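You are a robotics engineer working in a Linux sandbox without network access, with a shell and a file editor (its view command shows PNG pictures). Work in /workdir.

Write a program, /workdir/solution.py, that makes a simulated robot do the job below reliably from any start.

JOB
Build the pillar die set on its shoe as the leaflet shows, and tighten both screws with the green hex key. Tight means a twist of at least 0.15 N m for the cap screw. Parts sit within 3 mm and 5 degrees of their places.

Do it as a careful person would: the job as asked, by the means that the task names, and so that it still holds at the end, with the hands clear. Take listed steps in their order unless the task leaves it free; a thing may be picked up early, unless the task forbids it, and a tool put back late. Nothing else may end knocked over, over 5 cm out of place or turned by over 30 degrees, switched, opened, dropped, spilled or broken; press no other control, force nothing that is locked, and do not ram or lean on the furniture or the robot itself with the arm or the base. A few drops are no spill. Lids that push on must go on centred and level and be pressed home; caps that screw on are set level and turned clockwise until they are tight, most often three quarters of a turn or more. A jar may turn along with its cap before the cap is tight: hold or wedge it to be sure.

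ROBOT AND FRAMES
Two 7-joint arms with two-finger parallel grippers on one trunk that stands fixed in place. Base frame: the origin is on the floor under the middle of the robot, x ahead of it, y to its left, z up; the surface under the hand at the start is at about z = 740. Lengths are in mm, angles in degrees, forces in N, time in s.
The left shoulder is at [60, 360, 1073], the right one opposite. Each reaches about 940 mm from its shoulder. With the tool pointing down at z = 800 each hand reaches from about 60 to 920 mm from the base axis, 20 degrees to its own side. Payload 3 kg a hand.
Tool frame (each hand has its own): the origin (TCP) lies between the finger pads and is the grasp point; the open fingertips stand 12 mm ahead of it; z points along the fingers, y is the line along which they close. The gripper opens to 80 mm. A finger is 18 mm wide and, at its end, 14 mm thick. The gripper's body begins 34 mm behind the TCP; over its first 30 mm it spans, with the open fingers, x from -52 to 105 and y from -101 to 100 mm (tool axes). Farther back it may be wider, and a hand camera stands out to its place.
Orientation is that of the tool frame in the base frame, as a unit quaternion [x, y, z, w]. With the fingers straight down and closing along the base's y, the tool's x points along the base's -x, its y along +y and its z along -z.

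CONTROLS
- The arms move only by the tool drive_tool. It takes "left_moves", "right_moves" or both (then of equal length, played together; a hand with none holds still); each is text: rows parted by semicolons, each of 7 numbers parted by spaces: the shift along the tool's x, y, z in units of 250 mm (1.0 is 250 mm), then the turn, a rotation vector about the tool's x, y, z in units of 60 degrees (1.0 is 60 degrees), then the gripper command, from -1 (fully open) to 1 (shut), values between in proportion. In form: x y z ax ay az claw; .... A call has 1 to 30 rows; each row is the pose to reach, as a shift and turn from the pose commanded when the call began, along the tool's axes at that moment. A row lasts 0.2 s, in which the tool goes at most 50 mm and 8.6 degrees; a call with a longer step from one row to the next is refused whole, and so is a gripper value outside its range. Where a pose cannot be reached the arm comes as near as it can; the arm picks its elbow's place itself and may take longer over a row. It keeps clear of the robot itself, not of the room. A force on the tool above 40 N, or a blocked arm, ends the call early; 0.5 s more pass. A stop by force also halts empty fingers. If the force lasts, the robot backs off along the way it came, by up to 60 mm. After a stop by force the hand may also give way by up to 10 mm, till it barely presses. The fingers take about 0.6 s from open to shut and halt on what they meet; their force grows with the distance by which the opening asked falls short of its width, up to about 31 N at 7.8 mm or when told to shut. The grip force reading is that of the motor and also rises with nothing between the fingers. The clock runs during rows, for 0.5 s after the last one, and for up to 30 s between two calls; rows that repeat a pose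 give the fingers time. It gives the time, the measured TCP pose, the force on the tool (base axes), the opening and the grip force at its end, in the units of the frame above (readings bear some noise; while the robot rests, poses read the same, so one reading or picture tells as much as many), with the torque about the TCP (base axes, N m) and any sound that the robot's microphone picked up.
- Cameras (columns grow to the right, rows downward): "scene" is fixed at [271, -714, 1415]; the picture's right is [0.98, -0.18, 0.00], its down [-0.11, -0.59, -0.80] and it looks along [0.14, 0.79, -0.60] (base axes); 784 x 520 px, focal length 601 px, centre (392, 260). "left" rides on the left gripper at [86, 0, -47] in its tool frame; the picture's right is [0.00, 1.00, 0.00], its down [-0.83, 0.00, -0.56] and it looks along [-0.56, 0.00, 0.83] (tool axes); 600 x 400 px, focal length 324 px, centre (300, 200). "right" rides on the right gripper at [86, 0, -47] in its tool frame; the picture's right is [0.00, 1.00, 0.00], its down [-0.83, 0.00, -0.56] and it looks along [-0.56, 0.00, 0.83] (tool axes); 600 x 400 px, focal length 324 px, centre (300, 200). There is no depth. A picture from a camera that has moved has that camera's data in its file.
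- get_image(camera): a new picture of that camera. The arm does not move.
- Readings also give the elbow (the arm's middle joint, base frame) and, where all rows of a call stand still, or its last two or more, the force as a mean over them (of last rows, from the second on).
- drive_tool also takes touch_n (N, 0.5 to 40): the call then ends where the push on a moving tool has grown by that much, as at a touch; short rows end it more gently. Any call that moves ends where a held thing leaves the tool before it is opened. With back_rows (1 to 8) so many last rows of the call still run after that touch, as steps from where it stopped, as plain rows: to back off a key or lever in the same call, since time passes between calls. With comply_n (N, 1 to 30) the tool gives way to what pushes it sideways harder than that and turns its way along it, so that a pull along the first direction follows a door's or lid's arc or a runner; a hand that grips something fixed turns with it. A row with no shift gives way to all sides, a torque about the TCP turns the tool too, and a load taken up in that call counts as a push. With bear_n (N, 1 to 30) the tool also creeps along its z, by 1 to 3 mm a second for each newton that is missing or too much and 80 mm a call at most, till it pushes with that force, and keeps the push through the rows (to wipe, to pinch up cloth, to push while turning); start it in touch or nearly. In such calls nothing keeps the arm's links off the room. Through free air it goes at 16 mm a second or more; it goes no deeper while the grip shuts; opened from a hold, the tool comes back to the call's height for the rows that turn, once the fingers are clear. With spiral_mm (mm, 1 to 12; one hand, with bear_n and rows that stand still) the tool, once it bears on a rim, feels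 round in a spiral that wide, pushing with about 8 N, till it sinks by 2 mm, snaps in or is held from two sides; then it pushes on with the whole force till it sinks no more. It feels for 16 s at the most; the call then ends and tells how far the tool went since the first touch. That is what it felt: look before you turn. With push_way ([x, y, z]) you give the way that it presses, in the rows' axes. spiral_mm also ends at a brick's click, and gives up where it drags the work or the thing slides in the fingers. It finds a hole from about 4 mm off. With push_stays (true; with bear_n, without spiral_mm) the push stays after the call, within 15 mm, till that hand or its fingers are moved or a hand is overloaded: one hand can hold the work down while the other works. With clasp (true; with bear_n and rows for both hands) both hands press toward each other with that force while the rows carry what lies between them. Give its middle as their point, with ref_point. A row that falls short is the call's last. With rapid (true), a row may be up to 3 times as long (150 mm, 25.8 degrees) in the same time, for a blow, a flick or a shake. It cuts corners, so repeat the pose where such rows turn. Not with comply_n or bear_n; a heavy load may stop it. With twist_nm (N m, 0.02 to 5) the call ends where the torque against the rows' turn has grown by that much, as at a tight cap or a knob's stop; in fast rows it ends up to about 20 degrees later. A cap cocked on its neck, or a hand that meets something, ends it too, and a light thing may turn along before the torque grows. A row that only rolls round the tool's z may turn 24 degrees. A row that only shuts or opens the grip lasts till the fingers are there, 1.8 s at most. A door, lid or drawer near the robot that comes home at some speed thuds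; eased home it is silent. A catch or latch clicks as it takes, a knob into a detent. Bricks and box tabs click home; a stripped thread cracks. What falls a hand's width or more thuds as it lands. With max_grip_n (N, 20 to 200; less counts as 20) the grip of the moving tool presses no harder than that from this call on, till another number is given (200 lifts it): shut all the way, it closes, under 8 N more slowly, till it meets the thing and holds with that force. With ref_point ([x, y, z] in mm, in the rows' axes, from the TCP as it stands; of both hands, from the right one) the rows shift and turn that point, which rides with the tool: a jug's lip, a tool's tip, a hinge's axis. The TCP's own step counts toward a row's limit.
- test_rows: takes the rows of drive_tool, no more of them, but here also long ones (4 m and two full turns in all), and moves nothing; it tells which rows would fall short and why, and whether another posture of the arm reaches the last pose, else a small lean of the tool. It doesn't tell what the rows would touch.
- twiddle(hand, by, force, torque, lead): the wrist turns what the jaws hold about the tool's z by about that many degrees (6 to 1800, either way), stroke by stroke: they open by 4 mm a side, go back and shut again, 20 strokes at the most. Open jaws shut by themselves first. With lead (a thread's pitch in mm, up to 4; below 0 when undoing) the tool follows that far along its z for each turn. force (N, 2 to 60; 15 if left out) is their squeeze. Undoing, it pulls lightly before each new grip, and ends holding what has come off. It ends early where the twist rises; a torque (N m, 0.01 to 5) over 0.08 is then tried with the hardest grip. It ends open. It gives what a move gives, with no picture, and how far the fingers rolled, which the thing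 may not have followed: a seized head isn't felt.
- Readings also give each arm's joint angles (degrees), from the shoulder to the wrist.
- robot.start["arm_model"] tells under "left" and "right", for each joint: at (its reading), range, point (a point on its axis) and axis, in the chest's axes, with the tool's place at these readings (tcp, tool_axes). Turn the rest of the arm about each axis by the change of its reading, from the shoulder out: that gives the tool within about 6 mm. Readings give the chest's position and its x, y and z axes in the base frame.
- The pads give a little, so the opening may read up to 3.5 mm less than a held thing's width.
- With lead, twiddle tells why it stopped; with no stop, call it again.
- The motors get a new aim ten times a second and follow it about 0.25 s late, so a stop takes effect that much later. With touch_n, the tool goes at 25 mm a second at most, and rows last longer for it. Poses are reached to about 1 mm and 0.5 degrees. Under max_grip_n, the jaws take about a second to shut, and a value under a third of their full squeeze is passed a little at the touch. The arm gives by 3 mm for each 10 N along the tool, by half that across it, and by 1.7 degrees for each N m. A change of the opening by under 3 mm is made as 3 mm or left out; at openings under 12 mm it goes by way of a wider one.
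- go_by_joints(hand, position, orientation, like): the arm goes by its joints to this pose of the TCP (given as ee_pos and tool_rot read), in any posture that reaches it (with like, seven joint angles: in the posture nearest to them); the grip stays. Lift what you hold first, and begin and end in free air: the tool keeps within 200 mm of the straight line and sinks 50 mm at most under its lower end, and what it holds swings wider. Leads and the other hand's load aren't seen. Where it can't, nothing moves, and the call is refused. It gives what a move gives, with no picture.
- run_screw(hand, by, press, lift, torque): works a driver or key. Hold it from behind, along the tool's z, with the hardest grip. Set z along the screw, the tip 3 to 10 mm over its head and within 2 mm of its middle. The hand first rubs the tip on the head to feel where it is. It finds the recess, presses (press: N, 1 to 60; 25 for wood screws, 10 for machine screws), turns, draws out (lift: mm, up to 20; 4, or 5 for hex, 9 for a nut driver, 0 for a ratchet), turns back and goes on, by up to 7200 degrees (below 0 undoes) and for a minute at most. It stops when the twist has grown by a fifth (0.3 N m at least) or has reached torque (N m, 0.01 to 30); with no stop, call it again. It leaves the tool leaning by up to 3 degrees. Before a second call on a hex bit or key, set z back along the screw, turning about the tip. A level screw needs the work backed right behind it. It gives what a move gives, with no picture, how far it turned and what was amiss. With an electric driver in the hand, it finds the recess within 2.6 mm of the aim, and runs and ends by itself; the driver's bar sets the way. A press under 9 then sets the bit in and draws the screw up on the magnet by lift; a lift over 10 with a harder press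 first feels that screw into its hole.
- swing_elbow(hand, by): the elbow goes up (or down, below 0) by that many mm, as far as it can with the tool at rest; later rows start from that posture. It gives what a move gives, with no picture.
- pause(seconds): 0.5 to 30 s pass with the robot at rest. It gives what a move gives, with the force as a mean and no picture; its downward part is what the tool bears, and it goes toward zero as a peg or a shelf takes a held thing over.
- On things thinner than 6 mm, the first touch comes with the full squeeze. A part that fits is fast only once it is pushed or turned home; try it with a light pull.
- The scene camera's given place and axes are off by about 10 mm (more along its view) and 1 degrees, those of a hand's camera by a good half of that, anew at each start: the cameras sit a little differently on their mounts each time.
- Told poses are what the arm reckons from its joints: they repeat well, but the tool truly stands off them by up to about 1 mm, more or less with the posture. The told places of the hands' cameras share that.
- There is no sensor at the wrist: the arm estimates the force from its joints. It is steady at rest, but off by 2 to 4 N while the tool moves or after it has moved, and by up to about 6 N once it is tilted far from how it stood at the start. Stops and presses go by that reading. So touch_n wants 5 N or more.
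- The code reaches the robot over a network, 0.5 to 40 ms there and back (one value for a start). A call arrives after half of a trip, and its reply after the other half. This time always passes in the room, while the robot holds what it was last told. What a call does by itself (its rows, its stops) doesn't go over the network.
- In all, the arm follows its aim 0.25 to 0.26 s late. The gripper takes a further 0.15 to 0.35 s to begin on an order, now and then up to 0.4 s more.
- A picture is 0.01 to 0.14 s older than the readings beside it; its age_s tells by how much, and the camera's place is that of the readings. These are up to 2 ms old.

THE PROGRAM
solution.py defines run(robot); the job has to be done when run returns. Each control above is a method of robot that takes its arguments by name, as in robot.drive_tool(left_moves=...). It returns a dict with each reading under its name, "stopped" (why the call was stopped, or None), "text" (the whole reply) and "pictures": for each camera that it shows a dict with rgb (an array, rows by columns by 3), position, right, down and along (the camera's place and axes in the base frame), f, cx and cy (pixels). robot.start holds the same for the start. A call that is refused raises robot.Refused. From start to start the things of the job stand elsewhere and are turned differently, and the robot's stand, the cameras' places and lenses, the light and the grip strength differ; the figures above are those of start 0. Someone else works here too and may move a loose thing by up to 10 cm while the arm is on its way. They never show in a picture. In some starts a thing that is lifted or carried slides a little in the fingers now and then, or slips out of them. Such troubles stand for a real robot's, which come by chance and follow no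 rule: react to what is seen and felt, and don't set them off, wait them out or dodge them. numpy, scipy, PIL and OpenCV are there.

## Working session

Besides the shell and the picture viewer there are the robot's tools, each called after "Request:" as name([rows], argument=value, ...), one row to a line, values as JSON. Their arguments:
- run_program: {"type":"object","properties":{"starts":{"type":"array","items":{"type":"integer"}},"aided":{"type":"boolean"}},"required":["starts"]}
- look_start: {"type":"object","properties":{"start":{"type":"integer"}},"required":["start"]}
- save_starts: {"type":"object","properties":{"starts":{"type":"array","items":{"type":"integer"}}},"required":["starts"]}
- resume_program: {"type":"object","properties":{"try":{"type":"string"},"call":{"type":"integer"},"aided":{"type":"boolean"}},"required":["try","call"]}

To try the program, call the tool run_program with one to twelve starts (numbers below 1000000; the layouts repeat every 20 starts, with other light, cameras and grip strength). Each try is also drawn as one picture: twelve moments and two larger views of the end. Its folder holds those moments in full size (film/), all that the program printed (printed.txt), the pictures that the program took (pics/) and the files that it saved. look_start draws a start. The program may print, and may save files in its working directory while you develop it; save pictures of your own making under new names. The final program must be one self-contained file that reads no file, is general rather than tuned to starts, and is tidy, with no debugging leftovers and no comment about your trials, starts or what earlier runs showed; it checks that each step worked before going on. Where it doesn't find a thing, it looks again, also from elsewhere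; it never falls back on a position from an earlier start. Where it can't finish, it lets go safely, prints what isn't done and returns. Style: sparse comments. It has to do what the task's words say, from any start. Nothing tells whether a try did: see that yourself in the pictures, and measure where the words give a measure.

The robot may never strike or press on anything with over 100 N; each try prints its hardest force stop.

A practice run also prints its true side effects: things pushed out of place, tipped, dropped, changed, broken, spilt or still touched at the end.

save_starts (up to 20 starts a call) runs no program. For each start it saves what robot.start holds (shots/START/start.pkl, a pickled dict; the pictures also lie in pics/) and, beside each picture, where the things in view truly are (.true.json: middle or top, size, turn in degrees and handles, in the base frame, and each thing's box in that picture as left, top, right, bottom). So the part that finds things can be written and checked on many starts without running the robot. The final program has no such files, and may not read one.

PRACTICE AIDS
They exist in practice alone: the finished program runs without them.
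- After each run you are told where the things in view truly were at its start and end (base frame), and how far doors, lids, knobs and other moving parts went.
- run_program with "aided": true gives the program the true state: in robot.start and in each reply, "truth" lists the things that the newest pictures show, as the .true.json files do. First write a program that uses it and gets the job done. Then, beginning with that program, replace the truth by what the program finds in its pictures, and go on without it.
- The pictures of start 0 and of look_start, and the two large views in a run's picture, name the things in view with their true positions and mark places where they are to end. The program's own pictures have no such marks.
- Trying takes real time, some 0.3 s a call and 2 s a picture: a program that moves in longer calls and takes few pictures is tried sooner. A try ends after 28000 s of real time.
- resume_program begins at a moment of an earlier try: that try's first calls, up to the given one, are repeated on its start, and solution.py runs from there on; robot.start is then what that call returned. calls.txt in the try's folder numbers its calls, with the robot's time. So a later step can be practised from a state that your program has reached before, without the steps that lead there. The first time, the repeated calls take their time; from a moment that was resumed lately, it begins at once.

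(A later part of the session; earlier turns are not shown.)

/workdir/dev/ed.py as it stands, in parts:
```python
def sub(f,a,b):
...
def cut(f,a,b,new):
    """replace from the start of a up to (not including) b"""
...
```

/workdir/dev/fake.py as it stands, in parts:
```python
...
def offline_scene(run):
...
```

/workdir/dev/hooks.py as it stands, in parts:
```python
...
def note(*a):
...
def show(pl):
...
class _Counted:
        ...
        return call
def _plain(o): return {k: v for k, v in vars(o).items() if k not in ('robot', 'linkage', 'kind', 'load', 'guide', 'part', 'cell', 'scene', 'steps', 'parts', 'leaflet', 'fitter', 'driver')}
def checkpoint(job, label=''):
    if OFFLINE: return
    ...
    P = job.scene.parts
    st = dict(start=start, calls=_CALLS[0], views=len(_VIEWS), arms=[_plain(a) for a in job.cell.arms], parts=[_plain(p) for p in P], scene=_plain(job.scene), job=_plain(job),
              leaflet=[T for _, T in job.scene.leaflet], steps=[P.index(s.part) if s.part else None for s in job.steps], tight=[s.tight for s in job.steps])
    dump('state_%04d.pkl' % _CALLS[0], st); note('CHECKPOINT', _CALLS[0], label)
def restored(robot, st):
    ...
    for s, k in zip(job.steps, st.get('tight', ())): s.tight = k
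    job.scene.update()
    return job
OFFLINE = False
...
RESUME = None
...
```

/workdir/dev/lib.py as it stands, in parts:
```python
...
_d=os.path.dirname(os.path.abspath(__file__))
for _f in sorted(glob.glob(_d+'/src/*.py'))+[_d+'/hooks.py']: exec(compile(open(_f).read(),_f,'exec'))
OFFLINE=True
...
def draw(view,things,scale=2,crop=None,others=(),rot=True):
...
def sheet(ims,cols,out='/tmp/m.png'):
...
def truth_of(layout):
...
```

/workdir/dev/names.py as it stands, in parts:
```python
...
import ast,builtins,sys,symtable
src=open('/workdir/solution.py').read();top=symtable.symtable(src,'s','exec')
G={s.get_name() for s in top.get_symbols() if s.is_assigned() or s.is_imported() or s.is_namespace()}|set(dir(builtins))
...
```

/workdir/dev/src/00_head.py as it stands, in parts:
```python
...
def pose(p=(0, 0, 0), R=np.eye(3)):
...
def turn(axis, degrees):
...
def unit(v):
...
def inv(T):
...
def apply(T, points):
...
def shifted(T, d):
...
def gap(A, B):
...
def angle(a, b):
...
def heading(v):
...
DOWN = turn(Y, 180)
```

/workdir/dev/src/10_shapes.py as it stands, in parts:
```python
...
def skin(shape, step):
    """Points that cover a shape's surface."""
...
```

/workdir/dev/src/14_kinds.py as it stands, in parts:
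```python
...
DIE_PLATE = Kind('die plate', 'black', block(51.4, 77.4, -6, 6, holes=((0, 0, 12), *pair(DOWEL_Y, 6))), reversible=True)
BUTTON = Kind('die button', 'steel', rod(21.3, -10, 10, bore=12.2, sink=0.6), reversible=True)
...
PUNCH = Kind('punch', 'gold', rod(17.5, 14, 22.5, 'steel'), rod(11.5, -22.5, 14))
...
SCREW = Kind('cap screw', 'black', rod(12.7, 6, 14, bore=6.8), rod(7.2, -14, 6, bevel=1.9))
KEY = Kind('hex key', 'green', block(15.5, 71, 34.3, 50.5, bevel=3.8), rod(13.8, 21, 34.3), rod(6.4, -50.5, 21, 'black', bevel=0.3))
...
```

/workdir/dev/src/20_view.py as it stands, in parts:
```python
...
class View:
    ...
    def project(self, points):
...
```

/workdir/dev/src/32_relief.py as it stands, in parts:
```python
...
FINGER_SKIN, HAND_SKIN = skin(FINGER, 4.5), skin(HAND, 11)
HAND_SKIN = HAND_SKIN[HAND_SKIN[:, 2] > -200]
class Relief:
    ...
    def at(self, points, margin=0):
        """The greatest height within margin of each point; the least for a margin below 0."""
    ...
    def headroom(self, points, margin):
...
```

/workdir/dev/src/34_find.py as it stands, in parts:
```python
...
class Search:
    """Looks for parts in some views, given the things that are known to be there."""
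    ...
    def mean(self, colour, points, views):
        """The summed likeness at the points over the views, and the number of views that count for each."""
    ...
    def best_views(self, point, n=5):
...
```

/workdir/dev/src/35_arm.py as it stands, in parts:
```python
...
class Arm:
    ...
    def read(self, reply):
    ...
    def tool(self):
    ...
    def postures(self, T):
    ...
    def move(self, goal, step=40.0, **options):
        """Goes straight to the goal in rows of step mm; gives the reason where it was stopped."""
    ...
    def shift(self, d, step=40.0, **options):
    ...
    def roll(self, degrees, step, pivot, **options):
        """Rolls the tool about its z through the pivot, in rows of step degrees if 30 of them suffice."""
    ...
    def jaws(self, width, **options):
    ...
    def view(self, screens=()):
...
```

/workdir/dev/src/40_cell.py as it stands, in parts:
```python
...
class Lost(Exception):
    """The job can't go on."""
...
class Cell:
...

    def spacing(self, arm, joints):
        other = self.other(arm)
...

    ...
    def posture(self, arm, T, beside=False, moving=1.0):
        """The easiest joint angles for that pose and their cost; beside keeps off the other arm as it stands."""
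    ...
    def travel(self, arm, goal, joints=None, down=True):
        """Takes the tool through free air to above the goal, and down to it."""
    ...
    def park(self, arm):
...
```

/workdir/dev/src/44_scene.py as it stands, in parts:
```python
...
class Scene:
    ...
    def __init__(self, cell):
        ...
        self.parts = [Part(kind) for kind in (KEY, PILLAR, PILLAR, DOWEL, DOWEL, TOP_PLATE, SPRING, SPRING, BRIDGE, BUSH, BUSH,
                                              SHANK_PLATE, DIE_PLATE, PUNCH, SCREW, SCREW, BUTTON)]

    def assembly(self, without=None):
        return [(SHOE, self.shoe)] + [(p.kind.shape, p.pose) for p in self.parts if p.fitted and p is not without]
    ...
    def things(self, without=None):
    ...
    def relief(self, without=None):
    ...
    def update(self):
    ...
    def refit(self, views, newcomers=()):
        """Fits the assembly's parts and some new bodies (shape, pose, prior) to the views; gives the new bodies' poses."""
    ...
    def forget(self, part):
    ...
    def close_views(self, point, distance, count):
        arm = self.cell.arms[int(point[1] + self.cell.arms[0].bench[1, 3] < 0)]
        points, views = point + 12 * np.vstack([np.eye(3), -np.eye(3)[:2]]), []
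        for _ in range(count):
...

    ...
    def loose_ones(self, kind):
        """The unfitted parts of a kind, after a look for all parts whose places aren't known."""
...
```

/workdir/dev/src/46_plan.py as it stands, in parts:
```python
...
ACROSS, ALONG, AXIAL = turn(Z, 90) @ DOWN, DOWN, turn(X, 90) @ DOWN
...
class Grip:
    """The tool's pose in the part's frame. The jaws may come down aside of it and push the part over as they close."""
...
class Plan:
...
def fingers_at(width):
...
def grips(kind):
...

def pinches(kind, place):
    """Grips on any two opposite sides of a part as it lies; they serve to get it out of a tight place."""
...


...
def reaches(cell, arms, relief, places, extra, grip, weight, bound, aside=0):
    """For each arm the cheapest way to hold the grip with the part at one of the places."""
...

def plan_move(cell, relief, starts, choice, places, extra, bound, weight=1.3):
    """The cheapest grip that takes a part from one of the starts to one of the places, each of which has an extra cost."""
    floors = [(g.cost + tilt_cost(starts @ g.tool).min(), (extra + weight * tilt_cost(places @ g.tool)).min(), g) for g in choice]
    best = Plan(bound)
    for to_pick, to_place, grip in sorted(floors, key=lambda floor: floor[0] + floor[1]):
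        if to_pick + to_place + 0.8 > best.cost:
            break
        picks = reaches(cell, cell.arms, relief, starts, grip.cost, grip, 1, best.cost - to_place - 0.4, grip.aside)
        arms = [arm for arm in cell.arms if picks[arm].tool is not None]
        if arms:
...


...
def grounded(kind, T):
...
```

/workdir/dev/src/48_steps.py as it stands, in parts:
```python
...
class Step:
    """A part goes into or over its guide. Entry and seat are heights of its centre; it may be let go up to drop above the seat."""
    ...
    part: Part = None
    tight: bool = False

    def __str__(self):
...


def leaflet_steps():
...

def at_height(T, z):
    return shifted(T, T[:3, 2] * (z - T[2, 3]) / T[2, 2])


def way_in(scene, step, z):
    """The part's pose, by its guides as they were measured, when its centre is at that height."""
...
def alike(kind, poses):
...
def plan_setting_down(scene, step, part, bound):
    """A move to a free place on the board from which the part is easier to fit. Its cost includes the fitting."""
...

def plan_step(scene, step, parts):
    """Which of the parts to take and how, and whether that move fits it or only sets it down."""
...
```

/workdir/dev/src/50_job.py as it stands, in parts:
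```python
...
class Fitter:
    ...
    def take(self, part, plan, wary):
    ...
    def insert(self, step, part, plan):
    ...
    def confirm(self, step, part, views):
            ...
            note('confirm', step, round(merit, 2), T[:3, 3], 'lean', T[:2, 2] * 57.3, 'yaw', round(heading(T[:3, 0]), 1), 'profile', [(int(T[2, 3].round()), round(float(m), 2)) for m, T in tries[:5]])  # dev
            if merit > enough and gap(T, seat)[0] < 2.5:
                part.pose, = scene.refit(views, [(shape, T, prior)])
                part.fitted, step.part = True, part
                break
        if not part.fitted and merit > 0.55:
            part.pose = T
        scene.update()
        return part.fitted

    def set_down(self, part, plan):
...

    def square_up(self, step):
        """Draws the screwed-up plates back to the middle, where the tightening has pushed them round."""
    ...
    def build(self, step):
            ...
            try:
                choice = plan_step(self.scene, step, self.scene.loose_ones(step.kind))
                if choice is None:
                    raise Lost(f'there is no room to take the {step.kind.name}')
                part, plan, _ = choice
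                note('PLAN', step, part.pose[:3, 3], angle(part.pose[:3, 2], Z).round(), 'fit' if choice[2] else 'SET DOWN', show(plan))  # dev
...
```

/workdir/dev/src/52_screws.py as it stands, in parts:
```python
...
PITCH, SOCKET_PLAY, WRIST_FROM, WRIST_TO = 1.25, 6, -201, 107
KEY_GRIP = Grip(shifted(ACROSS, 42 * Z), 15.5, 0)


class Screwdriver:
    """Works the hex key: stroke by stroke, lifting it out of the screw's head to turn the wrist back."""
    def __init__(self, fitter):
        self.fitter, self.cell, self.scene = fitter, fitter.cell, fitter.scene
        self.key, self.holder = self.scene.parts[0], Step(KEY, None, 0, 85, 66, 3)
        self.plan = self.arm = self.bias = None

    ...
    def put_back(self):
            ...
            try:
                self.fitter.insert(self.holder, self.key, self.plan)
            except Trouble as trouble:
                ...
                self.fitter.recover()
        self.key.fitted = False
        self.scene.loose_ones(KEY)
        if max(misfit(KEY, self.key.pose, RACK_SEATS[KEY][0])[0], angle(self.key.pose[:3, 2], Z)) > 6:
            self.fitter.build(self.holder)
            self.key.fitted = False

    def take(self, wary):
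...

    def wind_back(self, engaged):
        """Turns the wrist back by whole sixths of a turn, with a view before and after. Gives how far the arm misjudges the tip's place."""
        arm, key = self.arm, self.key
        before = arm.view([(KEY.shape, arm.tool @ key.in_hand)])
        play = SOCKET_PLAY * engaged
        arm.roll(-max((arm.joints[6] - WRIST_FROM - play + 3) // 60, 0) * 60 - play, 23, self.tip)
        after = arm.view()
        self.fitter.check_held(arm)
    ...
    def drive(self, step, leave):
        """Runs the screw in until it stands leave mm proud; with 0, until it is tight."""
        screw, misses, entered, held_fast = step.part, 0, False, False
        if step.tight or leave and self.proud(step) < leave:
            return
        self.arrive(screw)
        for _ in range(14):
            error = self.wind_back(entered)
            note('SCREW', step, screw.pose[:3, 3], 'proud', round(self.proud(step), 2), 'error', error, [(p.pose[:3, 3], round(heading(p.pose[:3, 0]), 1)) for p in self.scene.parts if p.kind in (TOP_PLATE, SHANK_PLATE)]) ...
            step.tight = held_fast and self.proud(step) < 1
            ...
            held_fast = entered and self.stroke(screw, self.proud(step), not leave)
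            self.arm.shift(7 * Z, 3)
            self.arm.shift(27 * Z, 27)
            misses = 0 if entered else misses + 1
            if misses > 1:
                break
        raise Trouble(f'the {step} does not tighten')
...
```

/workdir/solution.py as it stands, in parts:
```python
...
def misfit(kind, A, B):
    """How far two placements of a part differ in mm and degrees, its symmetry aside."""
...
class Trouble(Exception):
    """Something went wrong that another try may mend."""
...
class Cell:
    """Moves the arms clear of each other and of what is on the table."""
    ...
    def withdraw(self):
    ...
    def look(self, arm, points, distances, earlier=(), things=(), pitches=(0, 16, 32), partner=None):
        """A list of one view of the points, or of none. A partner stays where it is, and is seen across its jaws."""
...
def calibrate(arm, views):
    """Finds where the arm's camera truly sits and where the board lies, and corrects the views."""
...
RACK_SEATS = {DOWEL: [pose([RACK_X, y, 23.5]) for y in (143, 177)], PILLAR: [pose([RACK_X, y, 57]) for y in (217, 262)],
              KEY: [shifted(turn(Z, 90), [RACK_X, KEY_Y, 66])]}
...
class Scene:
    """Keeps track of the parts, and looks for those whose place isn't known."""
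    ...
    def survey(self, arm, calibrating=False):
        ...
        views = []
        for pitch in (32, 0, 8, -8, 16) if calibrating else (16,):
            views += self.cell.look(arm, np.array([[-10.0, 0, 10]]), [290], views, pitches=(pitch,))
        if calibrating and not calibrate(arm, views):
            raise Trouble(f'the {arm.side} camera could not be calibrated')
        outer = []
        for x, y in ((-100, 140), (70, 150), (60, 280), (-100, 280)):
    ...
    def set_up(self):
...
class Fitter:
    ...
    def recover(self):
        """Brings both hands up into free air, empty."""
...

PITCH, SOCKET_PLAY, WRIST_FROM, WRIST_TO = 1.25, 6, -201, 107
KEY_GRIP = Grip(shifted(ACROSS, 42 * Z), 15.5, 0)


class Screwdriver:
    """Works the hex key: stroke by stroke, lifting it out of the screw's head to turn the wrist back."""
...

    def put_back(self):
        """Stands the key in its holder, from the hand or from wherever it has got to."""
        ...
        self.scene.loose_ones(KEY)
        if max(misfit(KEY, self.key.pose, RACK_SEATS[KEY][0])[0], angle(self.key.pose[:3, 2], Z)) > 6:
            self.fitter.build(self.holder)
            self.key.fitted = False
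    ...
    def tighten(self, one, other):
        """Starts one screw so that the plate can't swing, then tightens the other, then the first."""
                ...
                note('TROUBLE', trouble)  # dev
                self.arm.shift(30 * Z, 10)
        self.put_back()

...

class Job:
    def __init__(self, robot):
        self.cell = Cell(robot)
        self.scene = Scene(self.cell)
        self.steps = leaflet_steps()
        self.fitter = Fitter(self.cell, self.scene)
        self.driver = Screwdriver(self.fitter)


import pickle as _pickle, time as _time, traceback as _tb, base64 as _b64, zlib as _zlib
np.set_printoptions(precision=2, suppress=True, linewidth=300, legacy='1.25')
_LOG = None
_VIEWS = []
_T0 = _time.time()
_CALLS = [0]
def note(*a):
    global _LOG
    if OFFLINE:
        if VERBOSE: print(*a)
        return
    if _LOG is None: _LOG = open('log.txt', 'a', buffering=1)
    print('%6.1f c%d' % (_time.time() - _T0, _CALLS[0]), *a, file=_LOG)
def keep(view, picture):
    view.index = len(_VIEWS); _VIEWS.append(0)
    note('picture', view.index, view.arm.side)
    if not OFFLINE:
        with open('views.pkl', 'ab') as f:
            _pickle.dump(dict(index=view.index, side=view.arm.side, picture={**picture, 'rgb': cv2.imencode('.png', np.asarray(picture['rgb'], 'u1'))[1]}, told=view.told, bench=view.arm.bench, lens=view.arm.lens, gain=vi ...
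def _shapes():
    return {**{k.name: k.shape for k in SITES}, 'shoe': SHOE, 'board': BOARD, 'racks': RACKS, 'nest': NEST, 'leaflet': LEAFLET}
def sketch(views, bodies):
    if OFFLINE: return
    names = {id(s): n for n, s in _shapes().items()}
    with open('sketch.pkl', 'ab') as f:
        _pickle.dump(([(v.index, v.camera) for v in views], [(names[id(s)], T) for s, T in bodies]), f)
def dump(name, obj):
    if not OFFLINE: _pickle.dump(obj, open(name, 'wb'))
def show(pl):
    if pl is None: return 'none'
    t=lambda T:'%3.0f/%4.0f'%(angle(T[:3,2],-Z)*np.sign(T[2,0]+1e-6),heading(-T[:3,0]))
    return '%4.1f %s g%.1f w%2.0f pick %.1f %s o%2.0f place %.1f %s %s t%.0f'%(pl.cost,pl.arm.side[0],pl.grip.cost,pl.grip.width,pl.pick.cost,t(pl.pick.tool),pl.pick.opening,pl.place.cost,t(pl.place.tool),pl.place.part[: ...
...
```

```bash
cd /workdir/dev; export OMP_NUM_THREADS=1; cat plan2.py; cat > /tmp/p3.py <<'E'
from fake import *
sc,vs=offline_scene('009_start41')
for p in sc.parts: print(p.kind.name,None if p.pose is None else (p.pose[:3,3].round(1),p.pose[:3,2].round(2)))
print(sc.leaflet[0][1])
for t in truth_of(1):
    if 'screw' in t[0]: print(t)
p=[p for p in sc.parts if p.kind is SCREW and p.pose[0,3]>130][0]
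S=Search(vs,sc.things(p),None)
bv=S.best_views(p.pose[:3,3],4)
sheet([draw(v,[(SCREW.shape,p.pose)],5,(v.project(p.pose[:3,3])[0],45)) for v in bv],4)
E
cp /tmp/p3.py p3.py; python3 p3.py
```

```text
from plan1 import *
r=sys.argv[1];sc,vs=offline_scene('009_start'+r)
for st in leaflet_steps():
    p=[p for p in sc.parts if p.kind is st.kind and not p.fitted][0]
    if st.kind.name.startswith(sys.argv[2]):
        rel=sc.relief(p);print(p.pose[:3,3],'axis',p.pose[:3,2],len(grips(p.kind)))
        starts=p.pose@p.kind.symmetries();rows=[]
        places=np.array([way_in(sc,st,st.seat+d)@S for d in (0,st.drop) for S in p.kind.symmetries() if S[2,2]>0])
        for g in grips(p.kind):
            row=[]
            for name,P in (('pick',starts),('place',places)):
              best=(-99,)*6
              for T in P@g.tool:
                if tilt_cost(T)<9:
                    f=rel.headroom(apply(T,fingers_at(g.width+5)),1);f0=rel.headroom(apply(T,fingers_at(g.width)),1);h=rel.headroom(apply(T,HAND_SKIN),6)
                    best=max(best,(min(f,f0,h-2),f,f0,h,angle(T[:3,2],-Z),heading(-T[:3,0])))
              row+=best
            rows.append((min(row[0],row[6]),g.cost,g.width,*row))
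        for row in sorted(rows,reverse=True)[:5]: print(np.array(row).round(1))
    p.pose=way_in(sc,st,st.seat);p.fitted=True;sc.update()
hex key (array([ 102. , -262. ,   65.5]), array([-0., -0.,  1.]))
guide pillar (array([102.7, 216.9,  56.7]), array([-0.01,  0.  ,  1.  ]))
guide pillar (array([102.8, 262.2,  56.8]), array([-0.01,  0.  ,  1.  ]))
dowel (array([102.1, 142.8,  23.4]), array([0.  , 0.01, 1.  ]))
dowel (array([102.3, 176.9,  23.2]), array([-0.01, -0.  ,  1.  ]))
blue top plate (array([77.1, 13. ,  7. ]), array([ 0., -0.,  1.]))
spring (array([-71.2, 159.4,  25. ]), array([ 0., -0.,  1.]))
spring (array([-17. , 146.4,  25. ]), array([-0.,  0.,  1.]))
stripper bridge (array([ -64.1, -258.2,    9. ]), array([ 0., -0.,  1.]))
guide bush (array([-165.7,  105.3,    1.6]), array([-0.99,  0.01, -0.13]))
guide bush (array([-171.9,  280.2,    1.7]), array([-0.99, -0.03, -0.13]))
shank plate (array([ -64.1, -179.4,   19. ]), array([-0.,  0.,  1.]))
die plate (array([-45.9, 295.5,   5.2]), array([-0.01,  0.26,  0.97]))
punch (array([  44.9, -179.3,   22.5]), array([-0.,  0.,  1.]))
cap screw (array([ -20.2, -301.4,   -6.5]), array([-0.92, -0.36,  0.14]))
cap screw (array([ 138.6, -208.7,   -0.3]), array([ 0.82, -0.36, -0.44]))
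die button (array([-127.3,  -44. ,   10. ]), array([-0., -0.,  1.]))
[[  0.84   0.     0.54 182.  ]
 [  0.     1.     0.     8.  ]
 [ -0.54   0.     0.84 -12.  ]
 [  0.     0.     0.     1.  ]]
('cap screw', array([ 139., -209.,   -1.]), 115, -23.0)
('cap screw', array([ -20., -301.,   -7.]), 81, -72.0)
```

View /tmp/m.png

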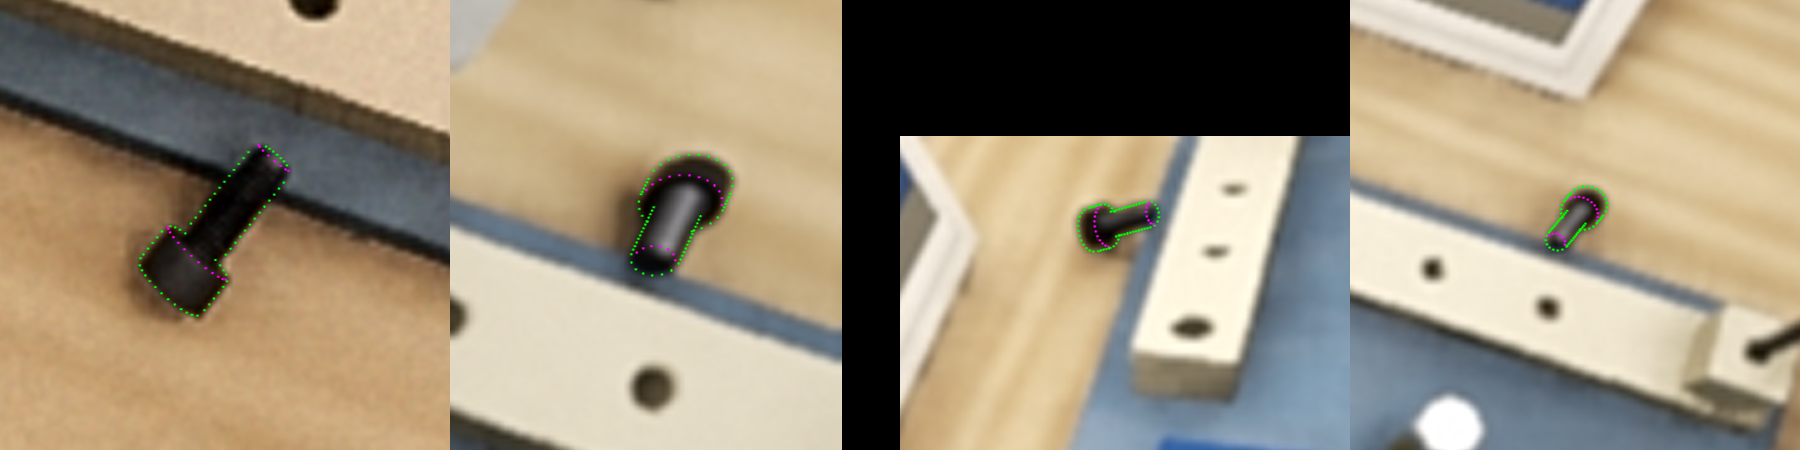

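```bash
cd /workdir/dev; export OMP_NUM_THREADS=1; cat > p3.py <<'E'
from fake import *
sc,vs=offline_scene('009_start41')
steps=leaflet_steps()
for st in steps[:-2]:
    p=[p for p in sc.parts if p.kind is st.kind and not p.fitted][0]
    p.pose=way_in(sc,st,st.seat);p.fitted=True
sc.update()
print(sc.cell.arms[1].bench[:3,3])
p=[p for p in sc.parts if p.kind is SCREW and p.pose[0,3]>130][0]
rel=sc.relief(p)
G=pinches(SCREW,p.pose);print(len(G))
rows=[]
for g in G:
    T=p.pose@g.tool
    f=rel.headroom(apply(T,fingers_at(g.width+5)),1);f0=rel.headroom(apply(T,fingers_at(g.width)),1);h=rel.headroom(apply(T,HAND_SKIN),6)
    rows.append((min(f,f0,h-2),g.cost,g.width,f,f0,h,angle(T[:3,2],-Z),heading(T[:3,1]),heading(-T[:3,2]),*T[:3,3],sc.cell.posture(sc.cell.arms[1],T)[1] if min(f,f0,h-2)>-3 else -1))
for r in sorted(rows,reverse=True)[:15]: print(np.array(r).round(1))
E
python3 p3.py
```

```text
[554.5   58.87 751.82]
7418
[ -15.6    6.8   14.4    5.1    5.1  -13.6   12.   100.    10.   152.7 -211.4    6.7   -1. ]
[ -17.1    6.3   14.9    3.6    3.6  -15.1   12.   100.    10.   152.7 -211.2    5.2   -1. ]
[ -18.6    5.5   15.     2.1    2.1  -16.6   12.   100.    10.   152.7 -211.3    3.7   -1. ]
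[ -18.7    7.3   14.2    5.1    5.1  -16.7   12.   100.    10.   154.6 -210.9    6.7   -1. ]
[ -20.2    6.8   14.8    3.6    3.6  -18.2   12.   100.    10.   154.6 -211.     5.2   -1. ]
[ -21.7    6.2   15.     2.1    2.1  -19.7   12.   100.    10.   154.6 -210.9    3.7   -1. ]
[ -21.8    8.4   13.9    5.1    5.1  -19.8   12.   100.    10.   156.5 -210.4    6.7   -1. ]
[ -23.3    7.8   14.7    3.6    3.6  -21.3   12.   100.    10.   156.5 -210.5    5.2   -1. ]
[ -24.8    7.4   14.9    2.1    2.1  -22.8   12.   100.    10.   156.6 -210.7    3.7   -1. ]
[ -28.1    6.6   28.4  -18.9  -16.9  -26.1   26.   130.    40.   139.1 -209.4    7.8   -1. ]
[ -29.6    6.3   28.4  -20.4  -18.4  -27.6   26.   130.    40.   139.1 -209.3    6.3   -1. ]
[ -29.6    6.3   28.4  -18.4  -18.4  -27.6   26.   130.    40.   140.5 -208.1    6.3   -1. ]
[ -29.6    6.5   28.4  -18.4  -16.5  -27.6   26.   130.    40.   142.  -206.8    6.3   -1. ]
[ -30.4    7.1   27.5  -17.4  -15.4  -28.4   26.   130.    40.   137.3 -210.2    9.3   -1. ]
[ -31.1    6.1   28.4  -21.9  -19.9  -29.1   26.   130.    40.   139.1 -209.3    4.8   -1. ]
```

```bash
cd /workdir/dev; export OMP_NUM_THREADS=1; cat >> p3.py <<'E'
print()
for yaw in (-10,0,10,20,30):
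  for tilt in (12,19,26,33,40):
   for flip in (0,180):
    R=turn(Z,yaw)@turn(Y,tilt)@DOWN@turn(Z,flip)
    T=shifted(R,[152.7,-211,4])
    P=apply(T,HAND_SKIN);h=P[:,2]-rel.at(P,6);k=h.argmin()
    if h[k]>-25: print(yaw,tilt,flip,h[k].round(),P[k].round(),HAND_SKIN[k].round())
E
python3 p3.py | tail -32
```

```text
[554.5   58.87 751.82]
7418
[ -15.6    6.8   14.4    5.1    5.1  -13.6   12.   100.    10.   152.7 -211.4    6.7   -1. ]
[ -17.1    6.3   14.9    3.6    3.6  -15.1   12.   100.    10.   152.7 -211.2    5.2   -1. ]
[ -18.6    5.5   15.     2.1    2.1  -16.6   12.   100.    10.   152.7 -211.3    3.7   -1. ]
[ -18.7    7.3   14.2    5.1    5.1  -16.7   12.   100.    10.   154.6 -210.9    6.7   -1. ]
[ -20.2    6.8   14.8    3.6    3.6  -18.2   12.   100.    10.   154.6 -211.     5.2   -1. ]
[ -21.7    6.2   15.     2.1    2.1  -19.7   12.   100.    10.   154.6 -210.9    3.7   -1. ]
[ -21.8    8.4   13.9    5.1    5.1  -19.8   12.   100.    10.   156.5 -210.4    6.7   -1. ]
[ -23.3    7.8   14.7    3.6    3.6  -21.3   12.   100.    10.   156.5 -210.5    5.2   -1. ]
[ -24.8    7.4   14.9    2.1    2.1  -22.8   12.   100.    10.   156.6 -210.7    3.7   -1. ]
[ -28.1    6.6   28.4  -18.9  -16.9  -26.1   26.   130.    40.   139.1 -209.4    7.8   -1. ]
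[ -29.6    6.3   28.4  -20.4  -18.4  -27.6   26.   130.    40.   139.1 -209.3    6.3   -1. ]
[ -29.6    6.3   28.4  -18.4  -18.4  -27.6   26.   130.    40.   140.5 -208.1    6.3   -1. ]
[ -29.6    6.5   28.4  -18.4  -16.5  -27.6   26.   130.    40.   142.  -206.8    6.3   -1. ]
[ -30.4    7.1   27.5  -17.4  -15.4  -28.4   26.   130.    40.   137.3 -210.2    9.3   -1. ]
[ -31.1    6.1   28.4  -21.9  -19.9  -29.1   26.   130.    40.   139.1 -209.3    4.8   -1. ]

10 12 0 -16.0 [ 215. -216.   37.] [-52. -16. -45.]
```

```bash
cd /workdir/dev; export OMP_NUM_THREADS=1; cat ed.py; cat > /tmp/e.py <<'E'
import sys; sys.path.insert(0,'/workdir/dev')
from ed import *
sub('48', '''def plan_step(scene, step, parts):''', '''def plan_push(scene, part, length=55):
    """A stroke of the shut jaws that slides a part with no room round it toward open ground: the arm, its start, the shift."""
    relief, points = scene.relief(part), apply(part.pose, skin(part.kind.shape, 2.5))
    middle, tips, options = apply(part.pose, part.kind.weight_at), fingers_at(0), []
    room = cv2.distanceTransform((relief.height < points[:, 2].max()).astype(np.uint8), cv2.DIST_L2, 5)
    for way in (turn(Z, yaw) for yaw in range(0, 360, 15)):
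        strokes, local = np.outer(np.linspace(0, length, 8), way[:3, 0]), apply(inv(way), points - middle * [1, 1, 0])
        if relief.headroom(points + strokes[:, None], -2).min() < -2.5:
            continue
        gain = room[tuple((middle[:2] + strokes[-1, :2] - relief.ORIGIN).astype(int))]
        for yaw, tilt, aside in itertools.product(range(0, 360, 15), (0, -9, 9), (0, -8, 8)):
            R = turn(Z, yaw) @ turn(Y, tilt) @ DOWN
            ends = apply(R, tips[tips[:, 2] > -9])
            T = shifted(way @ shifted(R, [local[:, 0].min() - 4 - ends[:, 0].max(), aside, 0]), middle * [1, 1, 0])
            T = shifted(T, Z * (2 - relief.headroom(apply(T, tips) + strokes[:, None], 3).min()))
            met = (local[:, 2] > T[2, 3] + ends[:, 2].min()) & (np.abs(local[:, 1] - aside) < ends[:, 1].max() - 2)
            if met.mean() > 0.25 and relief.headroom(apply(T, HAND_SKIN) + strokes[:, None], 8).min() > 5:
                options.append((abs(tilt) / 20 - 3 * met.mean() - min(gain, 70) / 6, T, strokes[-1]))
    for _, T, stroke in sorted(options, key=first):
        strain, arm = min(((scene.cell.posture(arm, T)[1], arm) for arm in scene.cell.arms), key=first)
        if strain < 6:
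            return arm, T, stroke


def plan_step(scene, step, parts):''')
sub('50', '''    def square_up(self, step):''', '''    def push_free(self, part):
        push = plan_push(self.scene, part)
        if push is None:
            raise Lost(f'there is no room to take the {part.kind.name}')
        arm, start, stroke = push
        note('PUSH', part.kind.name, arm.side, start[:3, 3], stroke)  # dev
        arm.jaws(0)
        self.cell.travel(arm, shifted(start, 40 * Z))
        if not (arm.move(shifted(start, 15 * Z), 10) or arm.move(start, 2.5, touch_n=7)):
            arm.move(shifted(start, stroke), 4, touch_n=10)
            arm.move(shifted(arm.tool, -4 * unit(stroke)))
            part.pose = shifted(part.pose, stroke)
        arm.shift(50 * Z, 15)
        arm.jaws(80)
        self.scene.forget(part)

    def square_up(self, step):''')
sub('50', '''                choice = plan_step(self.scene, step, self.scene.loose_ones(step.kind))
                if choice is None:
                    raise Lost(f'there is no room to take the {step.kind.name}')
''', '''                parts = self.scene.loose_ones(step.kind)
                choice = plan_step(self.scene, step, parts)
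                if choice is None:
                    self.push_free(parts[attempt % len(parts)])
                    continue
''')
E
python3 /tmp/e.py; cat > p3.py <<'E'
from fake import *
sc,vs=offline_scene('009_start41')
steps=leaflet_steps()
for st in steps[:-2]:
    p=[p for p in sc.parts if p.kind is st.kind and not p.fitted][0]
    p.pose=way_in(sc,st,st.seat);p.fitted=True
sc.update()
p=[p for p in sc.parts if p.kind is SCREW and p.pose[0,3]>130][0]
t0=time.time();r=plan_push(sc,p);print(time.time()-t0)
if r:
    arm,T,d=r;print(arm.side,T,d, heading(T[:3,1]))
    base=p.pose
    for name,P in (('slid',shifted(base,d)),)+tuple((f'flat{y}',shifted(turn(Z,y)@grounded(SCREW,SCREW.rests[1]),[146,-160,-12])) for y in (-90,-60,-30,0,30,60,90,180)):
        p.pose=P;res=plan_step(sc,steps[-1],[p]);print(name,P[:3,2],res and (res[2],show(res[1])))
E
python3 p3.py
```

```text
def sub(f,a,b):
    import glob
    f=glob.glob('/workdir/dev/src/'+f+'*')[0];s=open(f).read(); assert s.count(a)==1,(f,s.count(a),a); open(f,'w').write(s.replace(a,b))
def cut(f,a,b,new):
    """replace from the start of a up to (not including) b"""
    import glob
    f=glob.glob('/workdir/dev/src/'+f+'*')[0];s=open(f).read(); assert s.count(a)==1,(f,s.count(a),a)
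    i=s.index(a);j=len(s) if b is None else s.index(b,i+1);open(f,'w').write(s[:i]+new+s[j:])
0.5091037750244141
```

```bash
cd /workdir/dev; export OMP_NUM_THREADS=1; cat > p4.py <<'E'
exec(open('p3.py').read().split('t0=')[0])
part=p;scene=sc;length=55
relief, points = scene.relief(part), apply(part.pose, skin(part.kind.shape, 2.5))
middle, tips, options = apply(part.pose, part.kind.weight_at), fingers_at(0), []
print(middle, points[:,2].min(),points[:,2].max())
for w in range(0,360,15):
    way=turn(Z,w)
    strokes, local = np.outer(np.linspace(0, length, 8), way[:3, 0]), apply(inv(way), points - middle * [1, 1, 0])
    h=relief.headroom(points + strokes[:, None], -2).min()
    if h<-2.5: continue
    rows=[]
    for yaw, tilt, aside in itertools.product(range(0, 360, 15), (0, -9, 9), (0, -8, 8,-14,14)):
            R = turn(Z, yaw) @ turn(Y, tilt) @ DOWN
            ends = apply(R, tips[tips[:, 2] > -9])
            T = shifted(way @ shifted(R, [local[:, 0].min() - 4 - ends[:, 0].max(), aside, 0]), middle * [1, 1, 0])
            T = shifted(T, Z * (2 - relief.headroom(apply(T, tips) + strokes[:, None], 3).min()))
            met = (local[:, 2] > T[2, 3] + ends[:, 2].min()) & (np.abs(local[:, 1] - aside) < ends[:, 1].max() - 2)
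            hh=relief.headroom(apply(T, HAND_SKIN) + strokes[:, None], 8).min()
            rows.append((min(hh,5)+met.mean(),hh,met.mean(),yaw+w,tilt,aside,*T[:3,3]))
    print(w,h.round(1),np.array(max(rows)))
E
python3 p4.py
```

```text
[ 141.49 -210.     -1.92] -12.227569349858486 8.939714483062971
60 -0.2 [   5.     49.31    0.    405.      9.    -14.    140.48 -239.75  128.43]
75 -0.2 [   5.     49.08    0.    360.      9.     -8.    140.18 -245.78  129.84]
90 -0.2 [   5.     49.31    0.    435.      9.      8.    133.49 -239.84  128.43]
285 -0.2 [   5.     48.      0.    465.      0.     -8.    126.8  -186.1   129.98]
300 -0.2 [   5.     48.      0.    480.      0.    -14.    114.78 -191.74  129.98]
315 -0.2 [   5.     28.      0.    510.      0.    -14.    106.29 -194.61  109.98]
330 -0.2 [   5.     20.      0.    675.      0.    -14.    102.97 -203.93  101.98]
345 -0.2 [   5.     20.      0.    690.      0.    -14.    102.76 -214.12  101.98]
```

```bash
cd /workdir/dev; export OMP_NUM_THREADS=1; sed -i 's/rows.append((min(hh,5)+met.mean(),/rows.append((min(hh,5)+met.mean()-1000*(met.mean()<0.12),/; s/(0, -9, 9), (0, -8, 8,-14,14)/(0, -9, 9,-18,18), (0, -8, 8,-14,14)/' p4.py; python3 p4.py
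```

```text
[ 141.49 -210.     -1.92] -12.227569349858486 8.939714483062971
60 -0.2 [-995.     52.24    0.    390.     18.    -14.    138.13 -243.82  129.4 ]
75 -0.2 [ -65.8   -65.97    0.17  405.      9.    -14.    146.76 -244.4    13.15]
90 -0.2 [ -39.82  -40.46    0.64  390.     18.    -14.    155.49 -247.84    4.19]
285 -0.2 [ -30.95  -31.2     0.24  390.     18.      8.    139.12 -170.27   13.41]
300 -0.2 [ -68.42  -68.55    0.13  360.      9.     14.    132.15 -165.84   13.85]
315 -0.2 [-995.     28.      0.    510.      0.    -14.    106.29 -194.61  109.98]
330 -0.2 [-995.     20.      0.    675.      0.    -14.    102.97 -203.93  101.98]
345 -0.2 [-995.     20.      0.    690.      0.    -14.    102.76 -214.12  101.98]
```

```bash
cd /workdir/dev; export OMP_NUM_THREADS=1; cat > /tmp/e.py <<'E'
import sys; sys.path.insert(0,'/workdir/dev')
from ed import *
sub('46', '''def plan_move(cell, relief, starts, choice, places, extra, bound, weight=1.3):''', '''def plan_move(cell, relief, starts, choice, places, extra, bound, weight=1.3, spared=None):''')
sub('46', '''    best = Plan(bound)
''', '''    best, idle = Plan(bound), [arm for arm in cell.arms if arm.load is None and arm is not spared]
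''')
sub('46', '''picks = reaches(cell, cell.arms, relief''', '''picks = reaches(cell, idle, relief''')
sub('46', '''arms = [arm for arm in cell.arms if picks[arm].tool is not None]''', '''arms = [arm for arm in idle if picks[arm].tool is not None]''')
sub('46', '''def pinches(kind, place):''', '''KEY_GRIP = Grip(shifted(ACROSS, 42 * Z), 15.5, 0)


def pinches(kind, place):''')
sub('52', '''KEY_GRIP = Grip(shifted(ACROSS, 42 * Z), 15.5, 0)
''', '')
sub('48', '''def at_height(T, z):''', '''HOLDER = Step(KEY, None, 0, 85, 66, 3)


def at_height(T, z):''')
sub('40', '''    def spacing(self, arm, joints):''', '''    def nearer(self, point):
        return self.arms[int(apply(self.arms[0].bench, point)[1] < 0)]

    def spacing(self, arm, joints):''')
sub('44', '''        arm = self.cell.arms[int(point[1] + self.cell.arms[0].bench[1, 3] < 0)]
''', '''        arm = self.cell.nearer(point)
''')
sub('44', '''SHANK_PLATE, DIE_PLATE, PUNCH, SCREW, SCREW, BUTTON)]
''', '''SHANK_PLATE, DIE_PLATE, PUNCH, SCREW, SCREW, BUTTON)]
        self.key = self.parts[0]
''')
cut('50', '''    def push_free(self, part):''', '''        arm.jaws(0)
        self.cell.travel(arm, shifted(start, 40 * Z))''', '''    def push(self, part, arm, start, stroke):
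        note('PUSH', part.kind.name, arm.side, start[:3, 3], stroke)  # dev
''')
sub('50', '''    def square_up(self, step):''', '''    def move_past_key(self, step, part):
        """The far hand holds the hex key up out of the way while the near one moves the part to open ground."""
        scene, key, plan = self.scene, self.scene.key, None
        stands = alike(KEY, key.pose)
        hold = plan_move(self.cell, scene.relief(key), stands, [KEY_GRIP], stands, np.zeros(len(stands)), 20,
                         spared=self.cell.nearer(part.pose[:3, 3]))
        if hold:
            note('HOLD KEY', show(hold))  # dev
            hold.place = hold.pick
            self.take(key, hold, False)
            try:
                self.cell.park(hold.arm)
                if plan := plan_setting_down(scene, step, part, 32):
                    note('PLAN past key', show(plan))  # dev
                    self.take(part, plan, False)
                    self.set_down(part, plan)
            finally:
                self.insert(HOLDER, key, hold)
        return plan is not None

    def free(self, step, part):
        """Gets a part out of a place where no grip has room."""
        key = self.scene.key
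        by_key = part is not key and key.pose is not None and gap(key.pose, part.pose)[0] < 150
        if push := plan_push(self.scene, part):
            self.push(part, *push)
        elif not (by_key and self.move_past_key(step, part)):
            raise Lost(f'there is no room to take the {part.kind.name}')

    def square_up(self, step):''')
sub('50', '''self.push_free(parts[attempt % len(parts)])''', '''self.free(step, parts[attempt % len(parts)])''')
sub('50', '''            if merit > enough and gap(T, seat)[0] < 2.5:
                part.pose, = scene.refit(views, [(shape, T, prior)])
                part.fitted, step.part = True, part
                break
        if not part.fitted and merit > 0.55:
            part.pose = T
        scene.update()
        return part.fitted
''', '''            if seated := merit > enough and gap(T, seat)[0] < 2.5:
                part.pose, = scene.refit(views, [(shape, T, prior)])
                part.fitted, step.part = part is not scene.key, part
                break
        if not seated and merit > 0.55:
            part.pose = T
        scene.update()
        return seated
''')
sub('52', '''        self.key, self.holder = self.scene.parts[0], Step(KEY, None, 0, 85, 66, 3)
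''', '''        self.key = self.scene.key
''')
sub('52', '''self.fitter.insert(self.holder, self.key, self.plan)''', '''self.fitter.insert(HOLDER, self.key, self.plan)''')
sub('52', '''        self.key.fitted = False
        self.scene.loose_ones(KEY)''', '''        self.scene.loose_ones(KEY)''')
sub('52', '''            self.fitter.build(self.holder)
            self.key.fitted = False
''', '''            self.fitter.build(HOLDER)
''')
# phase memory
sub('48', '''    tight: bool = False
''', '''    socket: float = 0
    tight: bool = False
''')
sub('52', '''    def wind_back(self, engaged):
        """Turns the wrist back by whole sixths of a turn, with a view before and after. Gives how far the arm misjudges the tip's place."""
        arm, key = self.arm, self.key
        before = arm.view([(KEY.shape, arm.tool @ key.in_hand)])
        play = SOCKET_PLAY * engaged
        arm.roll(-max((arm.joints[6] - WRIST_FROM - play + 3) // 60, 0) * 60 - play, 23, self.tip)
''', '''    def wind_back(self, socket):
        """Unwinds the wrist to suit the socket's heading, with a view before and after. Gives how far the arm misjudges the tip's place."""
        arm, key = self.arm, self.key
        before = arm.view([(KEY.shape, arm.tool @ key.in_hand)])
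        room = arm.joints[6] - WRIST_FROM + 3
        arm.roll((room + heading(arm.tool[:3, 0]) - socket) % 60 - room, 23, self.tip)
''')
sub('52', '''        screw, misses, entered, held_fast = step.part, 0, False, False
''', '''        screw, misses, held_fast = step.part, 0, False
''')
sub('52', '''        for _ in range(14):
            error = self.wind_back(entered)
''', '''        for _ in range(16):
            error = self.wind_back(step.socket)
''')
sub('52', '''            self.arm.shift(7 * Z, 3)
            self.arm.shift(27 * Z, 27)
            misses = 0 if entered else misses + 1
            if misses > 1:
''', '''            step.socket = heading(self.arm.tool[:3, 0]) + (SOCKET_PLAY if entered else 10)
            self.arm.shift(7 * Z, 3)
            self.arm.shift(27 * Z, 27)
            misses = 0 if entered else misses + 1
            if misses > 3:
''')
E
python3 /tmp/e.py; sed -i "s/'fitter', 'driver')}/'fitter', 'driver', 'key')}/" hooks.py; cat > p3.py <<'E'
from fake import *
sc,vs=offline_scene('009_start41')
steps=leaflet_steps()
for st in steps[:-2]:
    p=[p for p in sc.parts if p.kind is st.kind and not p.fitted][0]
    p.pose=way_in(sc,st,st.seat);p.fitted=True
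sc.update()
p=[p for p in sc.parts if p.kind is SCREW and p.pose[0,3]>130][0]
key=sc.key;stands=alike(KEY,key.pose)
hold=plan_move(sc.cell, sc.relief(key), stands, [KEY_GRIP], stands, np.zeros(len(stands)), 20, spared=sc.cell.nearer(p.pose[:3, 3]))
print(show(hold), hold.pick.joints)
hold.arm.load=key;sc.forget(key)
print(show(plan_setting_down(sc,steps[-1],p,32)))
E
python3 p3.py
```

```text
Traceback (most recent call last):
  File "/workdir/dev/p3.py", line 11, in <module>
    print(show(hold), hold.pick.joints)
                      ^^^^^^^^^
AttributeError: 'NoneType' object has no attribute 'pick'
```

```bash
cd /workdir/dev; export OMP_NUM_THREADS=1; cat > p3.py <<'E'
from fake import *
sc,vs=offline_scene('009_start41')
steps=leaflet_steps()
for st in steps[:-2]:
    p=[p for p in sc.parts if p.kind is st.kind and not p.fitted][0]
    p.pose=way_in(sc,st,st.seat);p.fitted=True
sc.update()
p=[p for p in sc.parts if p.kind is SCREW and p.pose[0,3]>130][0]
key=sc.key;stands=alike(KEY,key.pose)
for S in stands:
    T=S@KEY_GRIP.tool
    print(T[:3,3],T[:3,0],[ (len(a.postures(T)),sc.cell.posture(a,T)) for a in sc.cell.arms])
hold=plan_move(sc.cell, sc.relief(key), stands, grips(KEY), stands, np.zeros(len(stands)), 20, spared=sc.cell.nearer(p.pose[:3, 3]))
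print(show(hold), hold.pick.joints)
hold.arm.load=key;sc.forget(key)
print(show(plan_setting_down(sc,steps[-1],p,32)))
E
python3 p3.py
```

```text
[ 102.04 -262.02  107.47] [1.   0.01 0.  ] [(0, (None, inf)), (56, (array([   5.71,   28.67,    9.32,  112.48,   -6.95,   39.41, -161.  ]), 1.2435645632291108))]
[ 102.04 -262.02  107.47] [-1.   -0.01 -0.  ] [(0, (None, inf)), (56, (array([ 10.57,  28.39,   4.29, 112.52,  -3.15,  39.22,  16.5 ]), 0.24411947049411525))]
 2.0 l g0.6 w16 pick 1.3 -18/   0 o30 place 0.7 -18/   0 [ 102 -262   65] t0 [ 45.2   58.68   0.76  61.4  -18.03  48.57  56.5 ]
14.9 r g4.0 w15 pick 4.1   0/  -0 o29 place 10.7   0/ -36 [  17 -209   12] t116
```

```bash
cd /workdir/dev; export OMP_NUM_THREADS=1; cat > /tmp/e.py <<'E'
import sys; sys.path.insert(0,'/workdir/dev')
from ed import *
sub('50', '''stands, [KEY_GRIP], stands, np.zeros(len(stands)), 20,
                         spared''', '''stands, grips(KEY), stands, np.zeros(len(stands)), 20,
                         spared''')
sub('46', '''KEY_GRIP = Grip(shifted(ACROSS, 42 * Z), 15.5, 0)


''', '')
sub('52', '''1.25, 6, -201, 107
''', '''1.25, 6, -201, 107
KEY_GRIP = Grip(shifted(ACROSS, 42 * Z), 15.5, 0)
''')
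sub('44', '''        for pitch in (32, 0, 8, -8, 16) if calibrating else (16,):
            views += self.cell.look(arm, np.array([[-10.0, 0, 10]]), [290], views, pitches=(pitch,))
        if calibrating and not calibrate(arm, views):
            raise Trouble(f'the {arm.side} camera could not be calibrated')
''', '''        for distance in (290, 350, 420):
            for pitch in (32, 0, 8, -8, 16) if calibrating else (16,):
                views += self.cell.look(arm, np.array([[-10.0, 0, 10]]), [distance], views, pitches=(pitch,))
            if not calibrating or calibrate(arm, views):
                break
        else:
            raise Lost(f'the {arm.side} camera could not be calibrated')
''')
sub('52', '''                self.arm.shift(30 * Z, 10)
''', '''                if self.arm:
                    self.arm.shift(30 * Z, 10)
''')
sub('52', '''        if max(misfit(KEY, self.key.pose, RACK_SEATS[KEY][0])[0], angle(self.key.pose[:3, 2], Z)) > 6:
''', '''        if not self.key_is_home():
''')
sub('52', '''    def put_back(self):''', '''    def key_is_home(self):
        return self.key.pose is not None and np.less(misfit(KEY, self.key.pose, RACK_SEATS[KEY][0]), (6, 22)).all()

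    def put_back(self):''')
cut('60','class Job:',None,'''class Job:
    def __init__(self, robot):
        self.cell = Cell(robot)
        self.scene = Scene(self.cell)
        self.steps = leaflet_steps()
        self.fitter = Fitter(self.cell, self.scene)
        self.driver = Screwdriver(self.fitter)

    def carry_out(self):
        if not RESUME:  # dev
            self.scene.set_up()  # dev
        if False:  # dev
            pass  # dev
        self.scene.set_up()  # final
        for step in self.steps:
            if step.part:  # dev
                continue  # dev
            checkpoint(self, str(step))  # dev
            self.fitter.build(step)
        checkpoint(self, 'built')  # dev
        self.driver.tighten(*self.steps[-2:])
        checkpoint(self, 'tight')  # dev
        self.fitter.square_up(self.steps[-3])

    def undone(self):
        missing = [f'fitting the {step}' for step in self.steps if step.part is None]
        missing += [f'tightening the {step}' for step in self.steps if step.kind is SCREW and not step.tight]
        return missing + ['putting the hex key back'] * (self.scene.key.last is not None and not self.driver.key_is_home())


def run(robot):
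    job = Job(robot)
    job = started(robot)  # dev
    setbacks = Trouble, Lost, robot.Refused
    try:
        job.carry_out()
    except setbacks as setback:
        note(_tb.format_exc())  # dev
        print(f'Stopped: {setback}.')
        with contextlib.suppress(*setbacks):
            job.fitter.recover()
    with contextlib.suppress(*setbacks):
        job.cell.withdraw()
    print('Not done: ' + ', '.join(job.undone()) + '.' if job.undone() else 'The die set is built and both screws are tight.')
''')
sub('60','''        if False:  # dev
            pass  # dev
''','')
E
python3 /tmp/e.py
cat > build.py <<'E'
import glob,sys,os,re,base64,zlib
d=os.path.dirname(os.path.abspath(__file__))
files=sorted(glob.glob(d+'/src/*.py'))
src='\n\n\n'.join(open(f).read().strip('\n') for f in files)+'\n'
if len(sys.argv)>1 and sys.argv[1]=='final':
    src=''.join(l for l in src.splitlines(True) if not l.rstrip().endswith('# dev')).replace('  # final','')
    src=re.sub(r'\n\n\n(    def )',r'\n\n\1',src)
    src=re.sub(r'except (Trouble) as trouble:',r'except \1:',src)
else:
    src=''.join(l for l in src.splitlines(True) if not l.rstrip().endswith('# final'))
    src+='\n\n'+open(d+'/hooks.py').read()
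    for extra in sys.argv[1:]:
        if extra.endswith('.pkl'): src+='\nRESUME = %r\n'%base64.b64encode(zlib.compress(open(extra,'rb').read())).decode()
        elif '=' in extra: src+='\n'+extra+'\n'
        else: src+='\n\n'+open(extra).read()
compile(src,'solution.py','exec')
open(d+'/../solution.py','w').write(src)
print(src.count('\n'),'lines')
E
cat >> hooks.py <<'E'
def started(robot):
    return restored(robot, _pickle.loads(_zlib.decompress(_b64.b64decode(RESUME)))) if RESUME else Job(_Counted(robot))
E
python3 - <<'E'
s=open('hooks.py').read()
s=s.replace("tight=[s.tight for s in job.steps])","tight=[s.tight for s in job.steps], socket=[s.socket for s in job.steps])")
s=s.replace("    job.scene.update()\n    return job","    for s, k in zip(job.steps, st.get('socket', ())): s.socket = k\n    job.scene.update()\n    return job")
open('hooks.py','w').write(s)
E
python3 build.py final && python3 names.py; python3 build.py; python3 names.py
```

```text
2068 lines
unused ['run'] ['run']
2188 lines
unused ['run'] ['run', 'UPTO']
```

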